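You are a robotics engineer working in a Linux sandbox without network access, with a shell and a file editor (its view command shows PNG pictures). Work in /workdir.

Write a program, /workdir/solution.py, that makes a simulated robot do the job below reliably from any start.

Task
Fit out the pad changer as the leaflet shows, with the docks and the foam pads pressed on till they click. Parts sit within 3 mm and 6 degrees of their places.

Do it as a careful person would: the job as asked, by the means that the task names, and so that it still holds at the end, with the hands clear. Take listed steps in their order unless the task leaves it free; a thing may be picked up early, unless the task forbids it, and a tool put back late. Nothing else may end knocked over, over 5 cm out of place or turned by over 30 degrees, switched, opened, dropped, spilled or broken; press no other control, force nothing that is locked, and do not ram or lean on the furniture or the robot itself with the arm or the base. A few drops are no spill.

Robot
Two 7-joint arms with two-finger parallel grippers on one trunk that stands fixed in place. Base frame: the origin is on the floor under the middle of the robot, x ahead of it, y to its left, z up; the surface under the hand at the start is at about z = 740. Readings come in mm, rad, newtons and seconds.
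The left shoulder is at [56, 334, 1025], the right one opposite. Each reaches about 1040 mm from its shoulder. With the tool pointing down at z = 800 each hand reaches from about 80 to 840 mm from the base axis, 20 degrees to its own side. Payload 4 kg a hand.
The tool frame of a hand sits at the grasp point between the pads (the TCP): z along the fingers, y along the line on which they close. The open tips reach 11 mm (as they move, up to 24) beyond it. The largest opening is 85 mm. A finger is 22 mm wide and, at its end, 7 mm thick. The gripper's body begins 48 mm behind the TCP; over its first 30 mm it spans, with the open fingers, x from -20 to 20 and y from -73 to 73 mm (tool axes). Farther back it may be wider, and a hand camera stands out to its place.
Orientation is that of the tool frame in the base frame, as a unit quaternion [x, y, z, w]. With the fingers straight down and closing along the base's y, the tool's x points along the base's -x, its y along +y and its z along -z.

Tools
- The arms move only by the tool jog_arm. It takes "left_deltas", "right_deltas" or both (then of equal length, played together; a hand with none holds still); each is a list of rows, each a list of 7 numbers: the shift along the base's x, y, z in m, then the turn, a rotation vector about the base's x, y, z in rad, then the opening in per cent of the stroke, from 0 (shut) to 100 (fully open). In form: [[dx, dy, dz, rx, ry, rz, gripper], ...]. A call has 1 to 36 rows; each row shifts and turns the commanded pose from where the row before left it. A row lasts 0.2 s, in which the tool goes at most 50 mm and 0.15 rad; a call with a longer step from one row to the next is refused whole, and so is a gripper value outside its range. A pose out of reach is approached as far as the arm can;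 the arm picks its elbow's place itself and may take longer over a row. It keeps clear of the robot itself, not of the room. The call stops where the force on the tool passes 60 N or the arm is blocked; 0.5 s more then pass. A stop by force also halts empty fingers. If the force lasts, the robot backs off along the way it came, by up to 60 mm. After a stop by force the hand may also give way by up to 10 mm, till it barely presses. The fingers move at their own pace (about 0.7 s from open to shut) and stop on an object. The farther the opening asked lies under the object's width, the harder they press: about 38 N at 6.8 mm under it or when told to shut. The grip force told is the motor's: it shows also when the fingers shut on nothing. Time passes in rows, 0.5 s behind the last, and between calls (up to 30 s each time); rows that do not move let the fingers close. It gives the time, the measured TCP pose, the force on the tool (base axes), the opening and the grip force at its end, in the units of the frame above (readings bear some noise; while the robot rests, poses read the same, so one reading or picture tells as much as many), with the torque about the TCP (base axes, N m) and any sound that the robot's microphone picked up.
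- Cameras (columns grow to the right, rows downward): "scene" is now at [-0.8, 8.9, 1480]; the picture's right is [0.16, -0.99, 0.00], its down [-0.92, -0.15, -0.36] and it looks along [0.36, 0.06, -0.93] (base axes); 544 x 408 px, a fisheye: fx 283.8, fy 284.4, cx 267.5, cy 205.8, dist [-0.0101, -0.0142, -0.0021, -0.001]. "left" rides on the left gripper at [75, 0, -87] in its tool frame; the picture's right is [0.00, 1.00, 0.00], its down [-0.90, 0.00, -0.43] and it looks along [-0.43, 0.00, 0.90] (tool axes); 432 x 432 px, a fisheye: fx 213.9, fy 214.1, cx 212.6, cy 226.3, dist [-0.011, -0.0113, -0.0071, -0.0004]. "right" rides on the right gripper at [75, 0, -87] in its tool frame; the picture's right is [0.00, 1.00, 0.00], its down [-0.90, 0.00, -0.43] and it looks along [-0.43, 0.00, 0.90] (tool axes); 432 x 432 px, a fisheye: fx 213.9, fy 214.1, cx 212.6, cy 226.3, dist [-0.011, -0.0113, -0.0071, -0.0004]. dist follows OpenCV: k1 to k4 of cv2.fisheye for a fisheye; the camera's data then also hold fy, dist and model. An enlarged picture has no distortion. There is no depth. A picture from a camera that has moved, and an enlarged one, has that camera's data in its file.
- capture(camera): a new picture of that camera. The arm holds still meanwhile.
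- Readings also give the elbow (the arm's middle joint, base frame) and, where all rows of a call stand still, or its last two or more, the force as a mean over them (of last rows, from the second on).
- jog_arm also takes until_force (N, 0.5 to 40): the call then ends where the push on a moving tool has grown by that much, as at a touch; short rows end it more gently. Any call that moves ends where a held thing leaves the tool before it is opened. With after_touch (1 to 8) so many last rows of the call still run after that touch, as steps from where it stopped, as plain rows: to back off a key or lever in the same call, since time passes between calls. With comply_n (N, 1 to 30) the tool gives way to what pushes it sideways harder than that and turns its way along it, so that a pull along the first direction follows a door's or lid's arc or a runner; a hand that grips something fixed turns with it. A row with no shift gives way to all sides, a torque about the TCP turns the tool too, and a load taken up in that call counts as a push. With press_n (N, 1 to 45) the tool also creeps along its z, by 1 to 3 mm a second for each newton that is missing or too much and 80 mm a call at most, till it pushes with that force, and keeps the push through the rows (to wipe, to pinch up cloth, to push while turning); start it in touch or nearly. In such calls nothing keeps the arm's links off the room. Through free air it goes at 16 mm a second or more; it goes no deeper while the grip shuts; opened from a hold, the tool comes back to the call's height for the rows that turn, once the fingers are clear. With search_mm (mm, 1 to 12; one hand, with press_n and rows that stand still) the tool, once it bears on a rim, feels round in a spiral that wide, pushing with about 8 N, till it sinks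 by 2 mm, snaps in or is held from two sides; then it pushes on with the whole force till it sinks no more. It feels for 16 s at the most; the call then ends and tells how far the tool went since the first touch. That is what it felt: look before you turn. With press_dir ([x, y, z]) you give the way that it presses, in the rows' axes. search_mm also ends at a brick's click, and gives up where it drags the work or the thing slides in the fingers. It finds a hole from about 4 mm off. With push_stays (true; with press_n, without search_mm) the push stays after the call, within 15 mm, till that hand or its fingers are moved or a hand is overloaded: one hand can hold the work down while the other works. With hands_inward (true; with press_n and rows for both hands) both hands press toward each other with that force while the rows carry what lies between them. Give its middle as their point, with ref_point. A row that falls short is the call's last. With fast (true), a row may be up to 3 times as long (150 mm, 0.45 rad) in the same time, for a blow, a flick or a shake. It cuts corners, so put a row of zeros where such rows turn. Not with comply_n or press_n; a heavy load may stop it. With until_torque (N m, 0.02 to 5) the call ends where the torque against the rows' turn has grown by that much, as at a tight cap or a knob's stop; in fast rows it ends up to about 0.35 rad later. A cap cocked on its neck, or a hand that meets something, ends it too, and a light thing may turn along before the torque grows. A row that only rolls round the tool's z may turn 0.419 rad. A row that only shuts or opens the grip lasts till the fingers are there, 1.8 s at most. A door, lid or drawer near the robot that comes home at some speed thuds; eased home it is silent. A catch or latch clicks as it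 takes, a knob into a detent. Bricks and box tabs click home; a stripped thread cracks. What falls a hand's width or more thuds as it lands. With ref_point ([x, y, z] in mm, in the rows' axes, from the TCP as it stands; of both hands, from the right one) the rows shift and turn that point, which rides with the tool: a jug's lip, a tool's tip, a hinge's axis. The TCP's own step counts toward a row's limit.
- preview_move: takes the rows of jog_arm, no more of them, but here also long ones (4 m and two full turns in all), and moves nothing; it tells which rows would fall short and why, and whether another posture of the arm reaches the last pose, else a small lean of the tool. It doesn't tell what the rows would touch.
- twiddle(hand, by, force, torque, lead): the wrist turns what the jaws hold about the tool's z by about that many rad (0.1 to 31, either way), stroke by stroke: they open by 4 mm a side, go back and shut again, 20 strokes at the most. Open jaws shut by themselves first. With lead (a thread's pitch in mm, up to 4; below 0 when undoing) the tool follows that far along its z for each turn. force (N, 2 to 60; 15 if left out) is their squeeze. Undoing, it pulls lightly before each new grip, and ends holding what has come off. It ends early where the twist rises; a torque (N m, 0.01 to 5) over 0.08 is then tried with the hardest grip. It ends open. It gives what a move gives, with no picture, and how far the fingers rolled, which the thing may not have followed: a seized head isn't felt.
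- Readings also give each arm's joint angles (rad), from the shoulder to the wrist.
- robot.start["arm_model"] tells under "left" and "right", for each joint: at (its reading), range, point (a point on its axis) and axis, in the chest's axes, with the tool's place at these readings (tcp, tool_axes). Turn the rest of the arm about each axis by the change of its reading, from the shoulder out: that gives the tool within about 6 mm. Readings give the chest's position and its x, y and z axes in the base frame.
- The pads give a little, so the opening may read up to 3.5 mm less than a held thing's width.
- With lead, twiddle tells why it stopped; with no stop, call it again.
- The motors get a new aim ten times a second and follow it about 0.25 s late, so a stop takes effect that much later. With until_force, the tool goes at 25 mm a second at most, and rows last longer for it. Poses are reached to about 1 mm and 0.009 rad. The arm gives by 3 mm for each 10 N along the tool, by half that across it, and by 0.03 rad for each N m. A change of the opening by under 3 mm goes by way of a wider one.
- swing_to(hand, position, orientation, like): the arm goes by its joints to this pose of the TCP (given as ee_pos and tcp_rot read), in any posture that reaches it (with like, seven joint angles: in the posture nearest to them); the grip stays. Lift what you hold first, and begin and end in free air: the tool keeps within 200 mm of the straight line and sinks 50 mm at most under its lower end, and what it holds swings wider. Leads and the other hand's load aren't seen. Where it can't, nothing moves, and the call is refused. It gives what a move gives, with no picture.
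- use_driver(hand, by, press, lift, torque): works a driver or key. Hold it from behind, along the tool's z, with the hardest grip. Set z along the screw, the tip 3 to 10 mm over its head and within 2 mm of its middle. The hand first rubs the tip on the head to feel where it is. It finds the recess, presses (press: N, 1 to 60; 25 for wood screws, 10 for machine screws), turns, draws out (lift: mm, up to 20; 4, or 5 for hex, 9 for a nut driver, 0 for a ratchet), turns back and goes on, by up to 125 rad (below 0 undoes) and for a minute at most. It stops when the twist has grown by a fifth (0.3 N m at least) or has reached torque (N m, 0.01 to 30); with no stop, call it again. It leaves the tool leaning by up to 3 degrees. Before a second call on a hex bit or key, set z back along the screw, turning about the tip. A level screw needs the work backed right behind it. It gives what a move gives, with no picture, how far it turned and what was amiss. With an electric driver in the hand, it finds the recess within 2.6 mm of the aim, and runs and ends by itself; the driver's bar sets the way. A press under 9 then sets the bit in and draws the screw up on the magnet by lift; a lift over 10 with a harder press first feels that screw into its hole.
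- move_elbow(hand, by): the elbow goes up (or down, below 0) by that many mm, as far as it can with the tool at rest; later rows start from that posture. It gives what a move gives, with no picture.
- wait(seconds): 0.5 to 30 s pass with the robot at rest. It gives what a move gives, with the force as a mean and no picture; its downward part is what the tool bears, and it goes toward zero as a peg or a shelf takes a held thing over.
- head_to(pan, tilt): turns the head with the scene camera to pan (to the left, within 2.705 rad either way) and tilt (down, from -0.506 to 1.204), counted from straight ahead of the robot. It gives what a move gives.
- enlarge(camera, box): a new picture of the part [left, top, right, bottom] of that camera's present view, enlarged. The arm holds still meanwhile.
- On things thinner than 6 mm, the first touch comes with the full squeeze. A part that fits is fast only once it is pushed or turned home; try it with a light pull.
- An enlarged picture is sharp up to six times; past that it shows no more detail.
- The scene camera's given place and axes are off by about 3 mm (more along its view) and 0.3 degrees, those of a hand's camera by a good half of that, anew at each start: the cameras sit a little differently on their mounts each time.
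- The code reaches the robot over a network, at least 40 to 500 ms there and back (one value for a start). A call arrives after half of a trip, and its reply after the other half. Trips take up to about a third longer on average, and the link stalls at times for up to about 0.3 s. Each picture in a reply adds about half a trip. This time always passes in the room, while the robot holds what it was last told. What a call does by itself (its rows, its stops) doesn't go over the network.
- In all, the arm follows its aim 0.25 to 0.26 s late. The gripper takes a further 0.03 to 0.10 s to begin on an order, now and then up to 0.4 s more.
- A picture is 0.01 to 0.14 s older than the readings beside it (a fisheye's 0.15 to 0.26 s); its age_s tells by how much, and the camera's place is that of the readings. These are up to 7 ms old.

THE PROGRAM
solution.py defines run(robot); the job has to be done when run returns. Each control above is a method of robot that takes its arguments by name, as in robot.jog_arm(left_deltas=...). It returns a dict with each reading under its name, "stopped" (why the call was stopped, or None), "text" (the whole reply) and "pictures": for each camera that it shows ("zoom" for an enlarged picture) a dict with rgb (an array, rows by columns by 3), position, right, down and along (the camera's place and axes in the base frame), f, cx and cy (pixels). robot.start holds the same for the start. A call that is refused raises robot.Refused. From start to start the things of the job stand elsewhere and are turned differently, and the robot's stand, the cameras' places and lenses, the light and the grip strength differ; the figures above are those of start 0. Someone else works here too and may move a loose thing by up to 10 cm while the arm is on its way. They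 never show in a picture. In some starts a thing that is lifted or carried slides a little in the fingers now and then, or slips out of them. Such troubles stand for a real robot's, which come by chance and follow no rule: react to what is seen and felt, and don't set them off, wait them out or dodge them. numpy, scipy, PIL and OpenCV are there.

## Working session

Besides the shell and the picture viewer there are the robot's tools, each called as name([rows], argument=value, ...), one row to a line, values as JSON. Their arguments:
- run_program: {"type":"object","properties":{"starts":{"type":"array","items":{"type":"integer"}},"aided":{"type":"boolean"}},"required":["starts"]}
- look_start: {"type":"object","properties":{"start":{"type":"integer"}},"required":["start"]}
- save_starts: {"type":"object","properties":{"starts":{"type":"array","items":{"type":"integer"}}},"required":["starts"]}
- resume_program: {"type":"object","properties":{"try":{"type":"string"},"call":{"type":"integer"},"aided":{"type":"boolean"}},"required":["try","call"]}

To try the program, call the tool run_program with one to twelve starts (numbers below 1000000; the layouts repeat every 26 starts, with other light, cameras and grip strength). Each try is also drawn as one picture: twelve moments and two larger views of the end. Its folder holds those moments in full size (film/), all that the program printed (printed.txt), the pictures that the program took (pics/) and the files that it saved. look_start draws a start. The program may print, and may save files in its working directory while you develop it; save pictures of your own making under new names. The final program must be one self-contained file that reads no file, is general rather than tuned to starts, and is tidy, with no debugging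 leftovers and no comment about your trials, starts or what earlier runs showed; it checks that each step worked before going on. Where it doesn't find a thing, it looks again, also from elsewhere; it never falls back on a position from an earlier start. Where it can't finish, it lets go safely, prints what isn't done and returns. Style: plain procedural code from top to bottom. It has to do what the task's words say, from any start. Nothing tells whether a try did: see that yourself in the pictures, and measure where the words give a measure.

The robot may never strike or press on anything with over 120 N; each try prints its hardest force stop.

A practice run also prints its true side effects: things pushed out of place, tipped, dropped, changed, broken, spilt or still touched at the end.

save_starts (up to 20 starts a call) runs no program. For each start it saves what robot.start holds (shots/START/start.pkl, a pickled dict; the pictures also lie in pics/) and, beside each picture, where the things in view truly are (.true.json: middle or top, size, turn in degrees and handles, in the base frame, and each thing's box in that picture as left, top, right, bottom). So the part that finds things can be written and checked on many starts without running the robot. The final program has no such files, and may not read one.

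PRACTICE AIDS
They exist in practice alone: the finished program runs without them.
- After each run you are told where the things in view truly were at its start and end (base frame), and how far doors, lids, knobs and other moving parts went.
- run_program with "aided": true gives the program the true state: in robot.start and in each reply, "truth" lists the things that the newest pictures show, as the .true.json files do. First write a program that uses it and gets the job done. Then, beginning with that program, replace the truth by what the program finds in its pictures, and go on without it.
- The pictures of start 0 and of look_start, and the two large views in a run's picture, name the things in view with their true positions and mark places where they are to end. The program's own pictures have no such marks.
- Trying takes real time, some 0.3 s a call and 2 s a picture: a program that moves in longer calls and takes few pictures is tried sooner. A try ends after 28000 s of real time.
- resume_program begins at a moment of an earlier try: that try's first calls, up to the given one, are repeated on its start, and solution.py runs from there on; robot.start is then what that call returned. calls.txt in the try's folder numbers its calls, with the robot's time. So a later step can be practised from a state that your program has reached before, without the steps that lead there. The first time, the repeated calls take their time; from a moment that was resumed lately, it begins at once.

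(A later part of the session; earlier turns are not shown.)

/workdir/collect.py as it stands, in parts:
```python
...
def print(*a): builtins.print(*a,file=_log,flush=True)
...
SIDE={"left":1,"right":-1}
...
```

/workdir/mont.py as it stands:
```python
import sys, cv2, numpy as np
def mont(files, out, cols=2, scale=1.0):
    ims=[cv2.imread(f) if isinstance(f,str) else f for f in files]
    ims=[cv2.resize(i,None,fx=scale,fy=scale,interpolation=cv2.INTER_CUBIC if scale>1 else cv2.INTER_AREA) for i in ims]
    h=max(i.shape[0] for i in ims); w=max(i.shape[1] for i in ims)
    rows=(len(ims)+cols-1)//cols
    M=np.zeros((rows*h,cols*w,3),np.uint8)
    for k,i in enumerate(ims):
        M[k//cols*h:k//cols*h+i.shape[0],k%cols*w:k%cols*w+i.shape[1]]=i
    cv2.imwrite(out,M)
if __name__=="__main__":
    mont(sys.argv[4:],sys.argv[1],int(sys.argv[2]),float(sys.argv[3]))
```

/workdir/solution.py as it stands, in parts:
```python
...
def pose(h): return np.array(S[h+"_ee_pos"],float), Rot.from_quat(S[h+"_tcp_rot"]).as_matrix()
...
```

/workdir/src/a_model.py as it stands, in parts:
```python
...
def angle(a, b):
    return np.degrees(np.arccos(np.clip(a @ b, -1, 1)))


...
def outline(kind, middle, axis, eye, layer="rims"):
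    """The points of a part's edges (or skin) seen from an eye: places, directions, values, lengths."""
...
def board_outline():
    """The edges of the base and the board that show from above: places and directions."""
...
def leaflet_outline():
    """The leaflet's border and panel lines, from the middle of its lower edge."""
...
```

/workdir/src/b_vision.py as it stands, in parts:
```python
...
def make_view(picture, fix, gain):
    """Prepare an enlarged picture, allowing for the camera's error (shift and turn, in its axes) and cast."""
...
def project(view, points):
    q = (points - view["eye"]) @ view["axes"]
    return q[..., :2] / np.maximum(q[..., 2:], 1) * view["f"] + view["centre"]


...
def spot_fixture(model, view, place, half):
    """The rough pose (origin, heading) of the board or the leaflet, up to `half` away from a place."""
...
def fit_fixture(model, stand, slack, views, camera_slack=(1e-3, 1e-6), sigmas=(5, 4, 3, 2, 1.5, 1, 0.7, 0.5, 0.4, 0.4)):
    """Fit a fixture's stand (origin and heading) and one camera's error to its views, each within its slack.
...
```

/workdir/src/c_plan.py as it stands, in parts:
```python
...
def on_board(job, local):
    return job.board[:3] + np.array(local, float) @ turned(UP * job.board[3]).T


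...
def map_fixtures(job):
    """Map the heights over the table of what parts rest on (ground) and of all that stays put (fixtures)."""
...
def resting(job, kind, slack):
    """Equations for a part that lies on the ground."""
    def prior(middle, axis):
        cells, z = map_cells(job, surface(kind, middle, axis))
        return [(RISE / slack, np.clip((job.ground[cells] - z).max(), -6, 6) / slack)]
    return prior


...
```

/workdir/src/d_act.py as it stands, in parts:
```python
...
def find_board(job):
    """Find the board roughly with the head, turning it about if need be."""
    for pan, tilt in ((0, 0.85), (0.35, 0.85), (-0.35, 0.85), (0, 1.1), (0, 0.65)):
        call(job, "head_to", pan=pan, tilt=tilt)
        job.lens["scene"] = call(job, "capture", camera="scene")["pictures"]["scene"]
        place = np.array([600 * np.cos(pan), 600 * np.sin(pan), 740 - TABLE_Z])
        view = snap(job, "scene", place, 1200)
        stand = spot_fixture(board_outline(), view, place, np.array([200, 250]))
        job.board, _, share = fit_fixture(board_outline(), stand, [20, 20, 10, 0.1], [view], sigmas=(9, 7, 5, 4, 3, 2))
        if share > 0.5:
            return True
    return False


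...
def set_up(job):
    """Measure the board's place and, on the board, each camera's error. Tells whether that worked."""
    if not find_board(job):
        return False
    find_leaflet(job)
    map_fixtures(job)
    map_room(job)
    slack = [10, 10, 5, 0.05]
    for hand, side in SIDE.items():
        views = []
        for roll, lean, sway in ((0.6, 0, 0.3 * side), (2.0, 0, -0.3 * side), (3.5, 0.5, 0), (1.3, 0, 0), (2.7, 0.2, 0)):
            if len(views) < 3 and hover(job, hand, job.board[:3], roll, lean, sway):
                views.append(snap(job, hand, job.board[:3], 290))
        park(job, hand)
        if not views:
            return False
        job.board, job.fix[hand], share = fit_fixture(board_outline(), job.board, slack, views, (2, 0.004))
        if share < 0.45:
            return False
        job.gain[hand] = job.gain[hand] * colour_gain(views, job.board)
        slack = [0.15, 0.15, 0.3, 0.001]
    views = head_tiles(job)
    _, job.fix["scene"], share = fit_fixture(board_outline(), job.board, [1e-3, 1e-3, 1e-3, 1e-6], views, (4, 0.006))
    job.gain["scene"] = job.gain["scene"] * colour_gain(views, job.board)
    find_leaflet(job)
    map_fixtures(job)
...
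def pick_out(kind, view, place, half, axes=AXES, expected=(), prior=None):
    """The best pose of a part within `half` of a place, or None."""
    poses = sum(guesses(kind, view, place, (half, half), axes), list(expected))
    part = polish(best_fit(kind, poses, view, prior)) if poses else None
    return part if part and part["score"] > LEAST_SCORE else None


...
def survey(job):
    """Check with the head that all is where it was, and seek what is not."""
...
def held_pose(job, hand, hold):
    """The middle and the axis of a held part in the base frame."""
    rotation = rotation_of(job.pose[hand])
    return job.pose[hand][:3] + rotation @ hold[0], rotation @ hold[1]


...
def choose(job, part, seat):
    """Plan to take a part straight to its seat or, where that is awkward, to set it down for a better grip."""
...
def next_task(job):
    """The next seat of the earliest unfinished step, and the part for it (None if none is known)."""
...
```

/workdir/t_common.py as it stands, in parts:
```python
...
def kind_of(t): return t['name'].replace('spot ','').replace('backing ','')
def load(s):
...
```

```bash
cd /workdir; cat > t_cache.py <<'E'
from t_common import *
import t_common
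for s in map(int,sys.argv[1:]):
    D,job=load(s);map_fixtures(job);job.mirages=[];job.failed=[];job.pose=dict(PARKED)
    job.seats=[dict(kind=kind, hole=hole, height=height, depth=depth, clicks=clicks, axis=UP, step=step, filled=False, tries=0,middle=on_board(job,[*HOLES[hole],height])) for step, row in enumerate(STEPS) for kind, hole, height, depth, clicks in row]
    V=[D['view'](p,'scene') for p in D['head']]
    vl=D['view'](D['leaflet'],'scene')
    st=spot_fixture(leaflet_outline(),vl,D['B']+[220,0,-28],np.array([70,120]))
    job.leaflet=fit_fixture(leaflet_outline(),st,[20,20,.1,.1],[vl],sigmas=(6,4,3,2,1.5))[0];map_fixtures(job)
    t_common.head_tiles=lambda job:V
    survey(job)
    for t,h,pics in D['parts']:
        k=kind_of(t);c=np.array(t['centre'])
        p=min([p for p in job.loose if p['kind']==k],key=lambda p:np.linalg.norm(p['middle']-c))
        if t['tilt']>0:
            p.update(max([pick_out(k,D['view'](pic,h),p['middle'],30,expected=[(p['middle'],p['axis'])],prior=resting(job,k,3)) for pic in pics],key=lambda q:q['score']))
    for p in job.loose: p.pop('view');p.pop('prior')
    pickle.dump(job,open(f'data/job{s}.pkl','wb'))
E
cat > t_plan.py <<'E'
from t_common import *
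import t_common
t_common.can_follow=lambda *a:True
for s in map(int,sys.argv[1:]):
    job=pickle.load(open(f'data/job{s}.pkl','rb'));print('start',s,job.board)
    while not all(x['filled'] for x in job.seats):
        seat,part=next_task(job)
        t0=time.time();plan=choose(job,part,seat);dt=time.time()-t0
        line='%-11s h%d %s t%3d %.1fs '%(part['kind'],seat['hole'],part['middle'].round(),angle(part['axis'],UP),dt)
        if plan is None: print(line,'NONE',part['axis']);seat['filled']=True;job.loose=[p for p in job.loose if p is not part];continue
        print(line,plan['hand'][0],'c%.1f'%plan['cost'],'slant %d'%np.degrees(np.arctan2(plan['hold'][1][0],-plan['hold'][1][2])),plan['pick'][3:],plan['end'][3:],'' if plan['goal'] is seat else 'STAGE %s %s'%(plan['goal']['middle'].round(),plan['goal']['axis']))
        if plan['goal'] is seat: seat['filled']=True;job.loose=[p for p in job.loose if p is not part]
        else:
            part.update(middle=plan['goal']['middle'],axis=plan['goal']['axis']);seat['tries']+=1
            if seat['tries']>3: seat['filled']=True;job.loose=[p for p in job.loose if p is not part]
E
export OMP_NUM_THREADS=1; (python3 t_cache.py 1 2 3 4 &  python3 t_cache.py 6 8 9 10; wait); (python3 t_plan.py 1 2  > /tmp/h1.txt 2>&1 &  python3 t_plan.py 8 9 > /tmp/h2.txt 2>&1; wait); cat /tmp/h1.txt /tmp/h2.txt
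```

```text
start 1 [590.16 -44.74 768.    -0.  ]
short dock  h0 [610. 281. 765.] t  0 1.5s  l c5.0 slant 0 [1.31 0.01 0.01] [1.31 0.   0.  ] 
short dock  h2 [738.  92. 765.] t  0 1.4s  l c6.8 slant 12 [3.14 0.21 0.  ] [ 2.36  0.15 -0.15] 
tall dock   h1 [761. 375. 754.] t 88 20.4s  l c16.6 slant -84 [ 1.56  0.26 -0.08] [ 1.57  0.   -0.1 ] STAGE [ 405. -105.  754.] [0. 1. 0.]
tall dock   h1 [647. 189. 776.] t  0 3.5s  l c2.6 slant 0 [1.31 0.01 0.  ] [1.31 0.   0.  ] 
tall dock   h3 [ 405. -105.  754.] t 90 2.3s  r c8.8 slant 59 [-1.57  0.   -0.52] [-1.31 -0.27  1.01] 
large plate h0 [495. 158. 761.] t  0 1.1s  l c3.1 slant 0 [ 1.31 -0.   -0.  ] [1.31 0.   0.  ] 
large plate h2 [479.  17. 761.] t  0 1.1s  r c3.1 slant 0 [-1.05 -0.   -0.  ] [-1.05  0.    0.  ] 
small plate h1 [ 518. -169.  771.] t  0 1.3s  r c3.7 slant 0 [-1.31 -0.    0.  ] [-1.31  0.    0.  ] 
small plate h3 [ 528. -246.  771.] t  0 1.0s  r c3.6 slant 0 [-1.31 -0.    0.  ] [-1.31  0.    0.  ] 
blue pad    h0 [ 784. -307.  756.] t 13 0.4s  r c8.9 slant 24 [-3.15  0.19 -0.  ] [-2.09  0.21  0.36] 
green pad   h2 [ 664. -386.  760.] t  0 0.5s  r c4.5 slant 0 [-2.09  0.    0.  ] [-1.83  0.    0.  ] 
purple pad  h1 [ 581. -314.  760.] t  0 0.6s  r c4.5 slant 0 [-1.31  0.01  0.  ] [-1.31  0.    0.  ] 
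red pad     h3 [ 773. -400.  757.] t 24 0.4s  r c14.3 slant 36 [-3.58  0.13 -0.3 ] [-1.83  0.16  0.61] 
start 2 [590.27   4.95 767.98  -0.  ]
short dock  h0 [823. 416. 754.] t179 15.9s  NONE [ 0.01  0.01 -1.  ]
short dock  h2 [757. 337. 765.] t  1 1.0s  l c5.4 slant 12 [ 2.62  0.2  -0.09] [ 2.09  0.1  -0.18] 
tall dock   h1 [494. 258. 766.] t  0 3.0s  l c2.4 slant 0 [ 1.31 -0.01 -0.  ] [1.31 0.   0.  ] 
tall dock   h3 [691. 218. 776.] t  0 2.6s  l c2.8 slant 12 [ 2.09  0.11 -0.18] [ 2.09  0.1  -0.18] 
large plate h0 [671. 334. 771.] t  2 0.7s  l c3.6 slant 0 [ 3.14 -0.03 -0.01] [1.83 0.   0.  ] 
large plate h2 [793. 188. 756.] t 50 14.6s  NONE [-0.12 -0.77  0.63]
small plate h1 [710. -70. 771.] t  0 0.7s  r c6.2 slant 24 [-1.83  0.1   0.4 ] [-1.83  0.11  0.4 ] 
small plate h3 [ 750. -184.  771.] t  3 0.9s  r c5.7 slant 12 [-2.88  0.15  0.06] [-2.09  0.1   0.18] 
blue pad    h0 [ 491. -169.  757.] t 21 1.0s  l c5.8 slant 0 [ 2.37  0.36 -0.09] [1.83 0.   0.  ] 
green pad   h2 [ 782. -315.  760.] t  0 0.6s  r c7.5 slant 12 [-2.88  0.19  0.06] [-1.83  0.05  0.2 ] 
purple pad  h1 [ 666. -313.  760.] t  0 0.6s  r c5.3 slant 0 [-1.31  0.01  0.  ] [-1.31  0.    0.  ] 
red pad     h3 [ 717. -407.  751.] t  1 0.5s  r c6.2 slant 0 [-1.57 -0.02 -0.02] [-1.57  0.    0.  ] 
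start 8 [590.04  54.93 767.98   0.  ]
short dock  h0 [698. 484. 752.] t 89 12.9s  l c20.2 slant 96 [ 4.76 -0.    0.11] [ 2.36  0.07 -0.07] STAGE [405.  -5. 754.] [ 0.71 -0.71  0.  ]
short dock  h0 [708. 162. 765.] t  0 1.4s  l c6.2 slant 12 [ 1.57  0.02 -0.2 ] [ 1.57  0.   -0.21] 
short dock  h2 [405.  -5. 754.] t 90 1.2s  r c13.4 slant -36 [-0.79 -0.67  0.67] [-0.79  0.44 -0.44] 
tall dock   h1 [446. 392. 753.] t 86 21.1s  l c14.4 slant -84 [ 3.05  0.04 -0.  ] [ 1.57  0.   -0.1 ] STAGE [405.  -5. 754.] [0. 1. 0.]
tall dock   h1 [736. 334. 776.] t  1 2.1s  l c2.9 slant 12 [ 2.35  0.17 -0.14] [ 2.09  0.1  -0.18] 
tall dock   h3 [405.  -5. 754.] t 90 2.0s  r c8.7 slant 59 [-1.57  0.   -0.52] [-1.31 -0.27  1.01] 
large plate h0 [780. 426. 761.] t  1 0.7s  l c5.0 slant 12 [ 3.14  0.19 -0.02] [ 2.09  0.1  -0.18] 
large plate h2 [497. 318. 761.] t  1 1.3s  l c3.1 slant 0 [ 1.31 -0.01 -0.02] [1.31 0.   0.  ] 
small plate h1 [671. 277. 771.] t  4 1.2s  l c3.7 slant 0 [1.31 0.07 0.02] [1.31 0.   0.  ] 
small plate h3 [ 484. -281.  753.] t 62 1.1s  l c8.0 slant 24 [0.01 0.67 0.  ] [ 1.31 -0.11 -0.4 ] 
blue pad    h0 [ 552. -165.  760.] t  0 1.1s  l c7.0 slant 12 [ 2.88  0.22 -0.05] [ 2.09  0.1  -0.18] 
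green pad   h2 [ 657. -164.  760.] t  0 1.0s  r c4.8 slant 0 [-1.31  0.01  0.  ] [-1.31  0.    0.  ] 
purple pad  h1 [ 582. -327.  760.] t  1 0.8s  r c6.7 slant 12 [-1.57  0.02  0.21] [-2.09  0.1   0.18] 
red pad     h3 [ 774. -248.  757.] t 26 0.5s  r c14.5 slant 36 [-2.87  0.14  0.16] [-1.83  0.16  0.61] 
start 9 [589.46 -94.18 768.     0.  ]
short dock  h0 [630. 234. 765.] t  1 1.7s  l c4.9 slant 0 [1.31 0.01 0.01] [1.31 0.   0.  ] 
short dock  h2 [759. 221. 765.] t  1 1.2s  l c5.6 slant 12 [ 2.62  0.2  -0.1 ] [ 2.62  0.18 -0.1 ] 
tall dock   h1 [621. 159. 776.] t  0 2.8s  l c2.7 slant 12 [ 1.57  0.01 -0.21] [ 1.57  0.   -0.21] 
tall dock   h3 [799. -14. 754.] t 74 20.3s  l c17.3 slant -108 [0.   0.58 0.  ] [1.57 0.   0.31] STAGE [404. -94. 754.] [0. 1. 0.]
tall dock   h3 [404. -94. 754.] t 90 1.8s  r c8.8 slant 59 [-1.57  0.   -0.52] [-1.31 -0.27  1.01] 
large plate h0 [519. 172. 771.] t  0 1.0s  l c3.2 slant 0 [ 1.31 -0.01 -0.  ] [1.31 0.   0.  ] 
large plate h2 [485.  32. 761.] t  0 1.0s  r c3.1 slant 0 [-1.05 -0.01  0.  ] [-1.05  0.    0.  ] 
small plate h1 [ 485. -209.  761.] t  0 1.0s  r c3.6 slant 0 [-1.31 -0.    0.01] [-1.31  0.    0.  ] 
small plate h3 [ 495. -388.  761.] t  3 0.9s  r c3.7 slant 0 [-1.31  0.05 -0.03] [-1.31  0.    0.  ] 
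blue pad    h0 [ 700. -401.  760.] t  0 0.5s  r c4.8 slant 0 [-1.57  0.   -0.  ] [-1.57  0.    0.  ] 
green pad   h2 [ 754. -194.  760.] t  0 0.6s  r c6.9 slant 12 [-2.62  0.18  0.11] [-2.09  0.1   0.18] 
purple pad  h1 [ 831. -487.  750.] t  0 0.3s  r c13.2 slant 24 [-3.14  0.42  0.  ] [-2.09  0.21  0.36] 
red pad     h3 [ 636. -496.  755.] t 20 0.5s  r c8.5 slant -12 [-1.58  0.    0.14] [-1.57  0.   -0.21] 
```

```bash
cd /workdir; cat > src/z_dev.py <<'E'


# ---- practice-only logging
import time as _time, traceback as _tb, pickle as _pickle, os as _os
np.set_printoptions(precision=2, suppress=True, linewidth=250)
_L = open('log.txt', 'w', buffering=1)
_S = dict(job=None, n=0, calls=0, truth={}, pics=0)
def log(*a):
    t = _S['job'].now.get('time', 0) if _S['job'] else 0
    print('%4d %6.1f' % (_S['calls'], t), *a, file=_L)
def _p(part):
    if not part: return str(part)
    s = '%s %s t%d' % (part['kind'], part['middle'].round(1), angle(part['axis'], UP))
    if 'score' in part: s += ' s%.2f' % part['score']
    T = [t for t in _S['truth'].values() if t['name'].replace('spot ', '').replace('backing ', '') == part['kind']]
    if T:
        t = min(T, key=lambda t: np.linalg.norm(part['middle'] - t['centre']))
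        s += ' err %s T%d' % ((part['middle'] - t['centre']).round(1), t['tilt'])
    return s
def _wrap(name, after=None, before=None):
    f = globals()[name]
    def g(*a, **k):
        if before: log(name, '>', before(*a, **k))
        t0 = _time.process_time()
        r = f(*a, **k)
        if after: log(name, '< (%.1fs)' % (_time.process_time() - t0), after(r, *a, **k))
        return r
    globals()[name] = g
_call = call
def call(job, control, **k):
    _S['job'] = job
    r = _call(job, control, **k)
    _S['calls'] += 1
    if r.get('truth') and r.get('pictures'):
        T = r['truth']['things'] if isinstance(r['truth'], dict) and 'things' in r['truth'] else r['truth']
        if isinstance(T, dict): T = [t for v in T.values() for t in (v['things'] if isinstance(v, dict) else v)]
        _S['truth'] = {i: t for i, t in enumerate(T) if 'centre' in t and 'tilt' in t}
    if control in ('jog_arm', 'swing_to'):
        h = k.get('hand') or ('left' if 'left_deltas' in k else 'right')
        heard = [l for l in r['text'].split('\n') if 'heard' in l or 'short' in l or 'felt' in l or 'search' in l]
        log('   ', control[:3], h[0], len(k.get(h + '_deltas', [])), {a: b for a, b in k.items() if a in ('until_force', 'press_n')} or '', job.pose[h].round(2),
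            'F', np.round(r[h + '_wrist_force']), 'gap', r[h + '_finger_gap'], r['stopped'] or '', *[x[:200] for x in heard])
    return r
def _save(part, tag):
    if not part: return ''
    view = part['view']; _S['n'] += 1
    im = np.clip(view['rgb'][..., ::-1], 0, 255).astype(np.uint8).copy()
    for u, v in project(view, outline(part['kind'], part['middle'], part['axis'], view['eye'])[0]):
        cv2.circle(im, (int(round(u)), int(round(v))), 1, (255, 0, 255), -1)
    cv2.imwrite('fit_%03d_%s.jpg' % (_S['n'], tag), im)
    return '#%d' % _S['n']
def _dump(job, tag):
    strip = lambda p: {k: v for k, v in p.items() if k not in ('view', 'prior')}
    d = {k: v for k, v in vars(job).items() if k in ('board', 'leaflet', 'fix', 'gain', 'pose', 'failed', 'mirages', 'mount', 'grip')}
    d.update(loose=[strip(p) for p in job.loose], seats=[strip(p) for p in job.seats], calls=_S['calls'])
    _pickle.dump(d, open('job_%s.pkl' % tag, 'wb'))
    return ''
def _plan(plan, job, part, seat):
    _dump(job, '%04d' % _S['calls'])
    if not plan: return 'NONE'
    return '%s c%.1f slant %d pick %s end %s %s' % (plan['hand'], plan['cost'], np.degrees(np.arctan2(plan['hold'][1][0], -plan['hold'][1][2])), plan['pick'], plan['end'],
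        '' if plan['goal'] is seat else 'STAGE %s %s' % (plan['goal']['middle'].round(), plan['goal']['axis']))
_seen = set()
def _survey(r, job):
    new = [p for p in job.loose if tuple(p['middle']) not in _seen]
    _seen.update(tuple(p['middle']) for p in new)
    return 'filled %d loose %d' % (sum(s['filled'] for s in job.seats), len(job.loose)) + ''.join('\n          + ' + _p(p) for p in new)
_wrap('fit_fixture', lambda r, *a, **k: '%s fix %s %s share %.2f' % (r[0], r[1][:3], r[1][3:] * 1000, r[2]))
_wrap('set_up', lambda r, job: (r, job.gain, job.leaflet))
_wrap('survey', _survey)
_wrap('hunt', lambda r, job, kind: _survey(r, job), lambda job, kind: kind)
_wrap('pick_out', lambda r, kind, *a, **k: _p(r) + ' ' + _save(r, 'look'))
_wrap('measure_hold', lambda r, job, hand, kind, hold: r and 'moved %s by %.1f deg' % (r[0] - hold[0], angle(r[1], hold[1])))
_wrap('choose', _plan)
_wrap('can_follow', lambda r, *a: r)
_wrap('work_on', None, lambda job, part, seat: '======== %s -> hole %d try %d' % (_p(part), seat['hole'], seat['tries']))
_wrap('grasp', lambda r, *a: r)
_wrap('bring', lambda r, *a, **k: r is not None)
_wrap('push_home', lambda r, job, hand, hold, seat: (r, 'off', held_pose(job, hand, hold)[0] - seat['middle'], 'click', job.clicked))
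_wrap('is_seated', lambda r, *a: r)
_wrap('set_down', None, lambda *a, **k: '')
_fit_part = fit_part
def fit_part(kind, middle, axis, view, prior=None, **k):
    r = _fit_part(kind, middle, axis, view, prior, **k)
    if prior and prior.__name__ == 'on_axis': log('seat', _p(r), r['middle'] - middle, _save(r, 'seat'))
    return r
_run = run
def run(robot):
    try:
        _run(robot)
    except Exception:
        log(_tb.format_exc()); print(_tb.format_exc()[-600:])
    log('END cpu %.0f' % _time.process_time())
E
cat > build.sh <<'E'
#!/bin/sh
cd /workdir
if [ "$1" = final ]; then cat src/[a-y]_*.py > solution.py; else cat src/[a-z]_*.py > solution.py; fi
python3 -c "import ast;ast.parse(open('solution.py').read())"
E
chmod +x build.sh; ./build.sh; cat runs/009_start0/calls.txt | head -5; ls runs/009_start0; python3 - <<'E'
import pickle
D=pickle.load(open('/workdir/data/4.pkl','rb'));print(type(D['truth']),D['truth'][0])
E
```

```text
1 3.4 s jog_arm
2 5.1 s jog_arm
3 6.1 s jog_arm
4 7.1 s jog_arm
5 9.2 s jog_arm
calls.txt
film
film.png
log.txt
pics
printed.txt
solution.py
<class 'list'> {'name': 'large backing plate', 'centre': [685.0, 216.0, 771.0], 'size': [50.0, 50.0, 42.0], 'yaw': 123.0, 'tilt': 0, 'foot_top_z': [750.0, 792.0]}
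```

run_program(starts=[4], aided=true)

```text
start 4: the program ran to its end; ended at 56 s after 26 calls; force stops 0; side effects: none; picture: runs/010_start4/film.png
truly, at the start (base frame, mm): large backing plate middle [685.0, 216.0, 771.0], turned 123.0 degrees; small backing plate middle [562.0, -90.0, 771.0], turned -85.0 degrees; large backing plate middle [547.0, 48.0, 761.0], turned 147.0 degrees; small backing plate middle [562.0, -299.0, 771.0], turned 30.0 degrees; short dock middle [596.0, 269.0, 765.0], turned -179.0 degrees; blue spot pad middle [794.0, -252.0, 760.0], turned -16.0 degrees; tall dock middle [722.0, 343.0, 776.0], turned 75.0 degrees; purple spot pad middle [642.0, -432.0, 760.0], turned -119.0 degrees; short dock middle [776.0, 172.0, 765.0], turned -29.0 degrees; green spot pad middle [662.0, -300.0, 760.0], turned -124.0 degrees; tall dock middle [684.0, 146.0, 776.0], turned 86.0 degrees; red spot pad middle [789.0, -148.0, 760.0], turned 40.0 degrees; pad changer base middle [640.0, -45.0, 759.0], turned -90.0 degrees; pad changer kit board middle [685.0, -45.0, 756.0], turned -90.0 degrees
truly, at the end (base frame, mm): large backing plate middle [685.0, 216.0, 771.0], turned 123.0 degrees; small backing plate middle [562.0, -90.0, 771.0], turned -85.0 degrees; large backing plate middle [547.0, 48.0, 761.0], turned 147.0 degrees; small backing plate middle [562.0, -299.0, 771.0], turned 30.0 degrees; short dock middle [596.0, 269.0, 765.0], turned -179.0 degrees; blue spot pad middle [794.0, -252.0, 760.0], turned -16.0 degrees; tall dock middle [722.0, 343.0, 776.0], turned 75.0 degrees; purple spot pad middle [642.0, -432.0, 760.0], turned -119.0 degrees; short dock middle [776.0, 172.0, 765.0], turned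 -29.0 degrees; green spot pad middle [662.0, -300.0, 760.0], turned -124.0 degrees; tall dock middle [684.0, 146.0, 776.0], turned 86.0 degrees; red spot pad middle [789.0, -148.0, 760.0], turned 40.0 degrees
The pad changer was not found.
Not done: short dock at hole 1, short dock at hole 3, tall dock at hole 2, tall dock at hole 4, large plate at hole 1, large plate at hole 3, small plate at hole 2, small plate at hole 4, blue pad at hole 1, green pad at hole 3, purple pad at hole 2, red pad at hole 4
```

```bash
cd /workdir; cat runs/010_start4/log.txt; ls runs/010_start4/pics
```

```text
   1    1.9     jog l 6  [ 509.7  187.4 1119.3    0.     0.     0. ] F [-0. -1. -1.] gap 85.0 
   2    5.3     swi l 0  [ 269.3  339.7 1149.6    1.5    0.     0. ] F [-0. -0.  0.] gap 85.0 
   3    7.3     jog r 6  [ 496.4 -222.2 1120.5    0.     0.     0. ] F [-0. -0. -1.] gap 85.2 
   4   10.6     swi r 0  [ 269.8 -339.7 1150.3   -1.5    0.    -0. ] F [-1. -1.  0.] gap 85.2 
   7   11.9 fit_fixture < (0.0s) [651.56 -42.18 762.61  -0.01] fix [-0. -0. -0.] [ 0.  0. -0.] share 0.62
   8   11.9 fit_fixture < (0.0s) [890.13  12.99 734.68  -0.01] fix [-0.  0.  0.] [-0. -0.  0.] share 0.74
   9   19.6     jog l 17  [597.1  -59.6  902.     0.04   0.36   0.12] F [-0. -0. -0.] gap 85.0 
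  11   24.3     jog l 18  [643.9   14.7  901.8    1.43   0.05  -0.38] F [0. 0. 0.] gap 85.0 
  13   28.8     jog l 17  [590.6   -3.9  894.8    2.94   0.43  -0.27] F [ 1. -1. -0.] gap 85.0 
  15   33.3     jog l 17  [ 270.2   339.8  1149.9     1.5     0.      0.01] F [-0.  0. -1.] gap 85.0 
  15   33.3 fit_fixture < (0.2s) [646.56 -43.16 764.88  -0.02] fix [0.33 0.73 0.49] [-0.45 -2.3   6.48] share 0.29
  15   33.3 set_up < (3.1s) (False, {'scene': 1, 'right': 1, 'left': 1}, array([890.13,  12.99, 734.68,  -0.01]))
  18   34.8 fit_fixture < (0.0s) [651.64 -42.2  762.53  -0.01] fix [-0. -0. -0.] [ 0.  0. -0.] share 0.63
  19   34.8 fit_fixture < (0.0s) [890.27  13.06 734.59  -0.01] fix [-0.  0.  0.] [-0. -0.  0.] share 0.73
  20   42.4     jog l 17  [599.1  -58.9  900.6    0.04   0.37   0.13] F [ 0.  0. -0.] gap 85.0 
  22   47.1     jog l 18  [642.8   15.1  901.1    1.44   0.05  -0.39] F [-0.  0. -0.] gap 85.0 
  24   51.6     jog l 17  [591.5   -4.4  894.2    2.94   0.42  -0.26] F [-1.  1. -0.] gap 85.0 
  26   56.1     jog l 17  [ 268.9   339.5  1149.1     1.5     0.     -0.01] F [1. 0. 0.] gap 85.0 
  26   56.1 fit_fixture < (0.2s) [649.68 -42.48 763.76  -0.01] fix [0.09 2.56 2.33] [ 0.87 -3.49  7.07] share 0.27
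  26   56.1 set_up < (3.0s) (False, {'scene': 1, 'right': 1, 'left': 1}, array([890.27,  13.06, 734.59,  -0.01]))
  26   56.1 END cpu 7
000_left.json
000_left.png
000_right.json
000_right.png
000_scene.json
000_scene.png
008_scene.json
008_scene.png
009_zoom.json
009_zoom.png
010_zoom.json
010_zoom.png
013_zoom.json
013_zoom.png
015_zoom.json
015_zoom.png
018_zoom.json
018_zoom.png
022_scene.json
022_scene.png
023_zoom.json
023_zoom.png
024_zoom.json
024_zoom.png
027_zoom.json
027_zoom.png
029_zoom.json
029_zoom.png
032_zoom.json
032_zoom.png
```

```bash
cd /workdir; P=runs/010_start4/pics; python3 mont.py v/m.png 3 0.8 $P/009_zoom.png $P/010_zoom.png $P/013_zoom.png $P/015_zoom.png $P/018_zoom.png; cat $P/009_zoom.json
```

```text
{"position": [22.1, -0.1, 1503.6], "right": [-0.0014, -1.0, 0.0], "down": [-0.752, 0.001, -0.6592], "along": [0.6592, -0.0009, -0.752], "f": 275.7, "cx": 273.0, "cy": 238.3, "age_s": 0.228}
```

View /workdir/v/m.png

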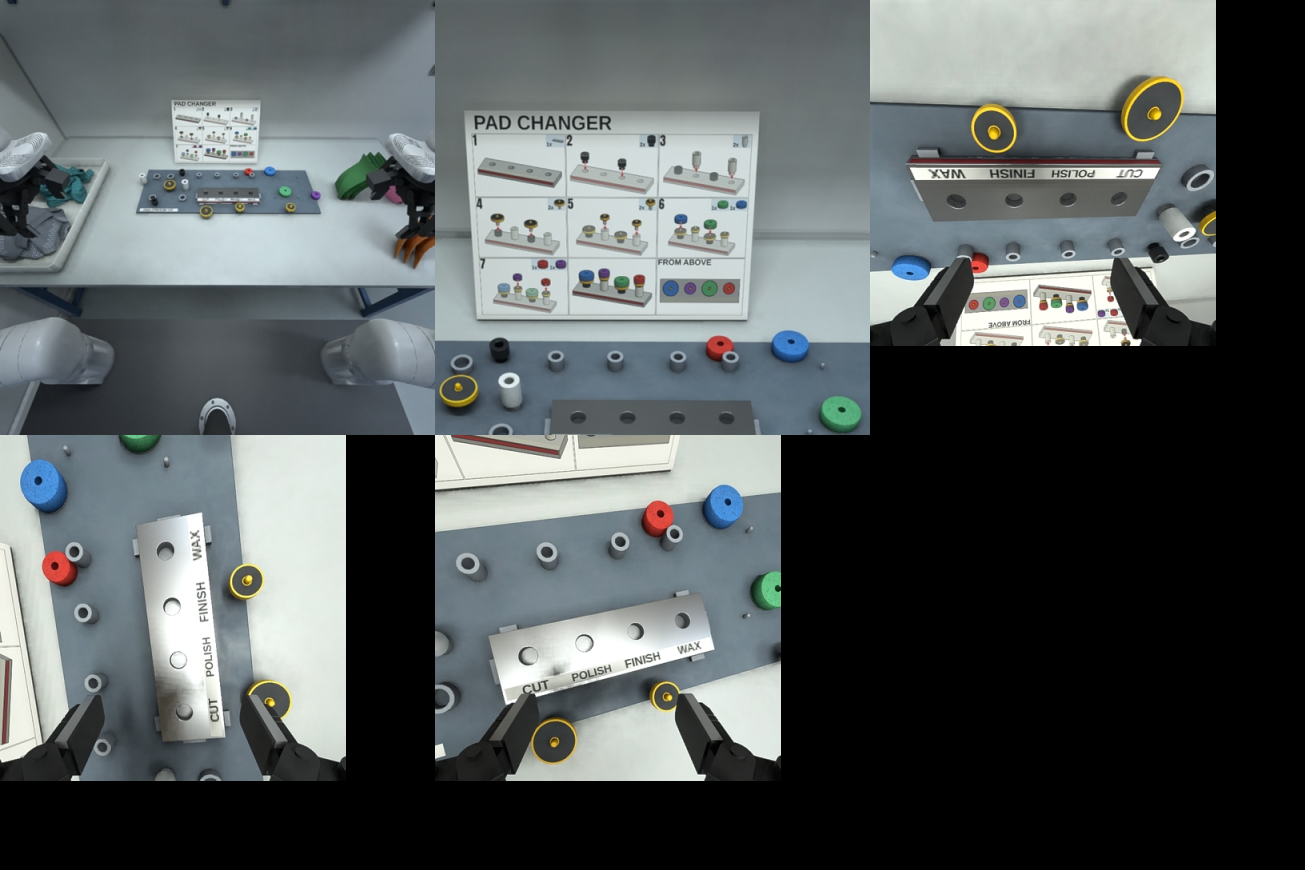

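```bash
cd /workdir; cat > t_setup.py <<'E'
from t_common import *
import json
def pic(run,n):
    d=json.load(open(f'runs/{run}/pics/{n:03d}_zoom.json'));d['rgb']=cv2.imread(f'runs/{run}/pics/{n:03d}_zoom.png')[...,::-1].copy();return d
if __name__=='__main__':
    v=make_view(pic('010_start4',9),np.zeros(6),1)
    st=spot_fixture(board_outline(),v,np.array([600,0,768.]),np.array([200,250]));print(st)
    st,_,sh=fit_fixture(board_outline(),st,[20,20,.5,.1],[v],sigmas=(9,7,5,4,3,2));print(st,sh)
    V=[make_view(pic('010_start4',n),np.zeros(6),1) for n in (13,15,18)]
    for v in V:
        t0=time.time();s=spot_fixture(board_outline(),v,st[:3],np.array([30,30]));print(s,time.time()-t0)
        print(fit_fixture(board_outline(),s,[10,10,5,.05],V,(2,.004)))
E
python3 t_setup.py
```

```text
[648. -42. 768.   0.]
[646.63 -41.98 767.79  -0.01] 0.611006265678024
[640.63 -44.98 767.79   0.  ] 0.3573648929595947
(array([640.49, -44.65, 767.28,   0.  ]), array([ 1.34, -1.27, -0.36, -0.  ,  0.  , -0.  ]), np.float64(0.8312238595496427))
[640.63 -44.98 767.79   0.  ] 0.40685558319091797
(array([640.48, -44.66, 767.29,   0.  ]), array([ 1.34, -1.34, -0.39, -0.  ,  0.  , -0.  ]), np.float64(0.8315644818559516))
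[640.63 -44.98 767.79   0.  ] 0.4287114143371582
(array([640.48, -44.67, 767.29,   0.  ]), array([ 1.33, -1.35, -0.39, -0.  ,  0.  , -0.  ]), np.float64(0.8314925242070581))
```

```bash
cd /workdir; python3 - <<'E'
p='src/d_act.py';s=open(p).read()
s=s.replace("stand, [20, 20, 10, 0.1], [view], sigmas=(9","stand, [20, 20, 0.5, 0.1], [view], sigmas=(9")
s=s.replace('''    slack = [10, 10, 5, 0.05]
    for hand, side in SIDE.items():
        views = []
''','''    slack = None
    for hand, side in SIDE.items():
        views = []
''')
s=s.replace('''        job.board, job.fix[hand], share = fit_fixture(board_outline(), job.board, slack, views, (2, 0.004))
''','''        if slack is None:
            job.board, slack = spot_fixture(board_outline(), views[-1], job.board[:3], np.array([40, 40])), [10, 10, 5, 0.05]
        job.board, job.fix[hand], share = fit_fixture(board_outline(), job.board, slack, views, (2, 0.004))
''')
open(p,'w').write(s)
E
./build.sh
```

```text
(no output)
```

run_program(starts=[4], aided=true)

```text
start 4: the program ran to its end; ended at 1155 s after 410 calls; force stops 0; side effects: none; picture: runs/011_start4/film.png
truly, at the start (base frame, mm): large backing plate middle [685.0, 216.0, 771.0], turned 123.0 degrees; small backing plate middle [562.0, -90.0, 771.0], turned -85.0 degrees; large backing plate middle [547.0, 48.0, 761.0], turned 147.0 degrees; small backing plate middle [562.0, -299.0, 771.0], turned 30.0 degrees; short dock middle [596.0, 269.0, 765.0], turned -179.0 degrees; blue spot pad middle [794.0, -252.0, 760.0], turned -16.0 degrees; tall dock middle [722.0, 343.0, 776.0], turned 75.0 degrees; purple spot pad middle [642.0, -432.0, 760.0], turned -119.0 degrees; short dock middle [776.0, 172.0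, 765.0], turned -29.0 degrees; green spot pad middle [662.0, -300.0, 760.0], turned -124.0 degrees; tall dock middle [684.0, 146.0, 776.0], turned 86.0 degrees; red spot pad middle [789.0, -148.0, 760.0], turned 40.0 degrees; pad changer base middle [640.0, -45.0, 759.0], turned -90.0 degrees; pad changer kit board middle [685.0, -45.0, 756.0], turned -90.0 degrees
truly, at the end (base frame, mm): large backing plate middle [685.0, 216.0, 771.0], turned 123.0 degrees; small backing plate middle [562.0, -90.0, 771.0], turned -85.0 degrees; large backing plate middle [547.0, 48.0, 761.0], turned 147.0 degrees; small backing plate middle [562.0, -299.0, 771.0], turned 30.0 degrees; short dock middle [648.0, 54.0, 771.0], turned -178.0 degrees; blue spot pad middle [794.0, -252.0, 760.0], turned -16.0 degrees; tall dock middle [648.0, -144.0, 782.0], turned 75.0 degrees; purple spot pad middle [642.0, -432.0, 760.0], turned -119.0 degrees; short dock middle [648.0, -78.0, 771.0], turned -43.0 degrees; green spot pad middle [662.0, -300.0, 760.0], turned -124.0 degrees; tall dock middle [456.0, -30.0, 754.0], turned -179.0 degrees; red spot pad middle [789.0, -148.0, 760.0], turned 40.0 degrees
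Not done: tall dock at hole 2, large plate at hole 1, large plate at hole 3, small plate at hole 2, small plate at hole 4, blue pad at hole 1, green pad at hole 3, purple pad at hole 2, red pad at hole 4
```

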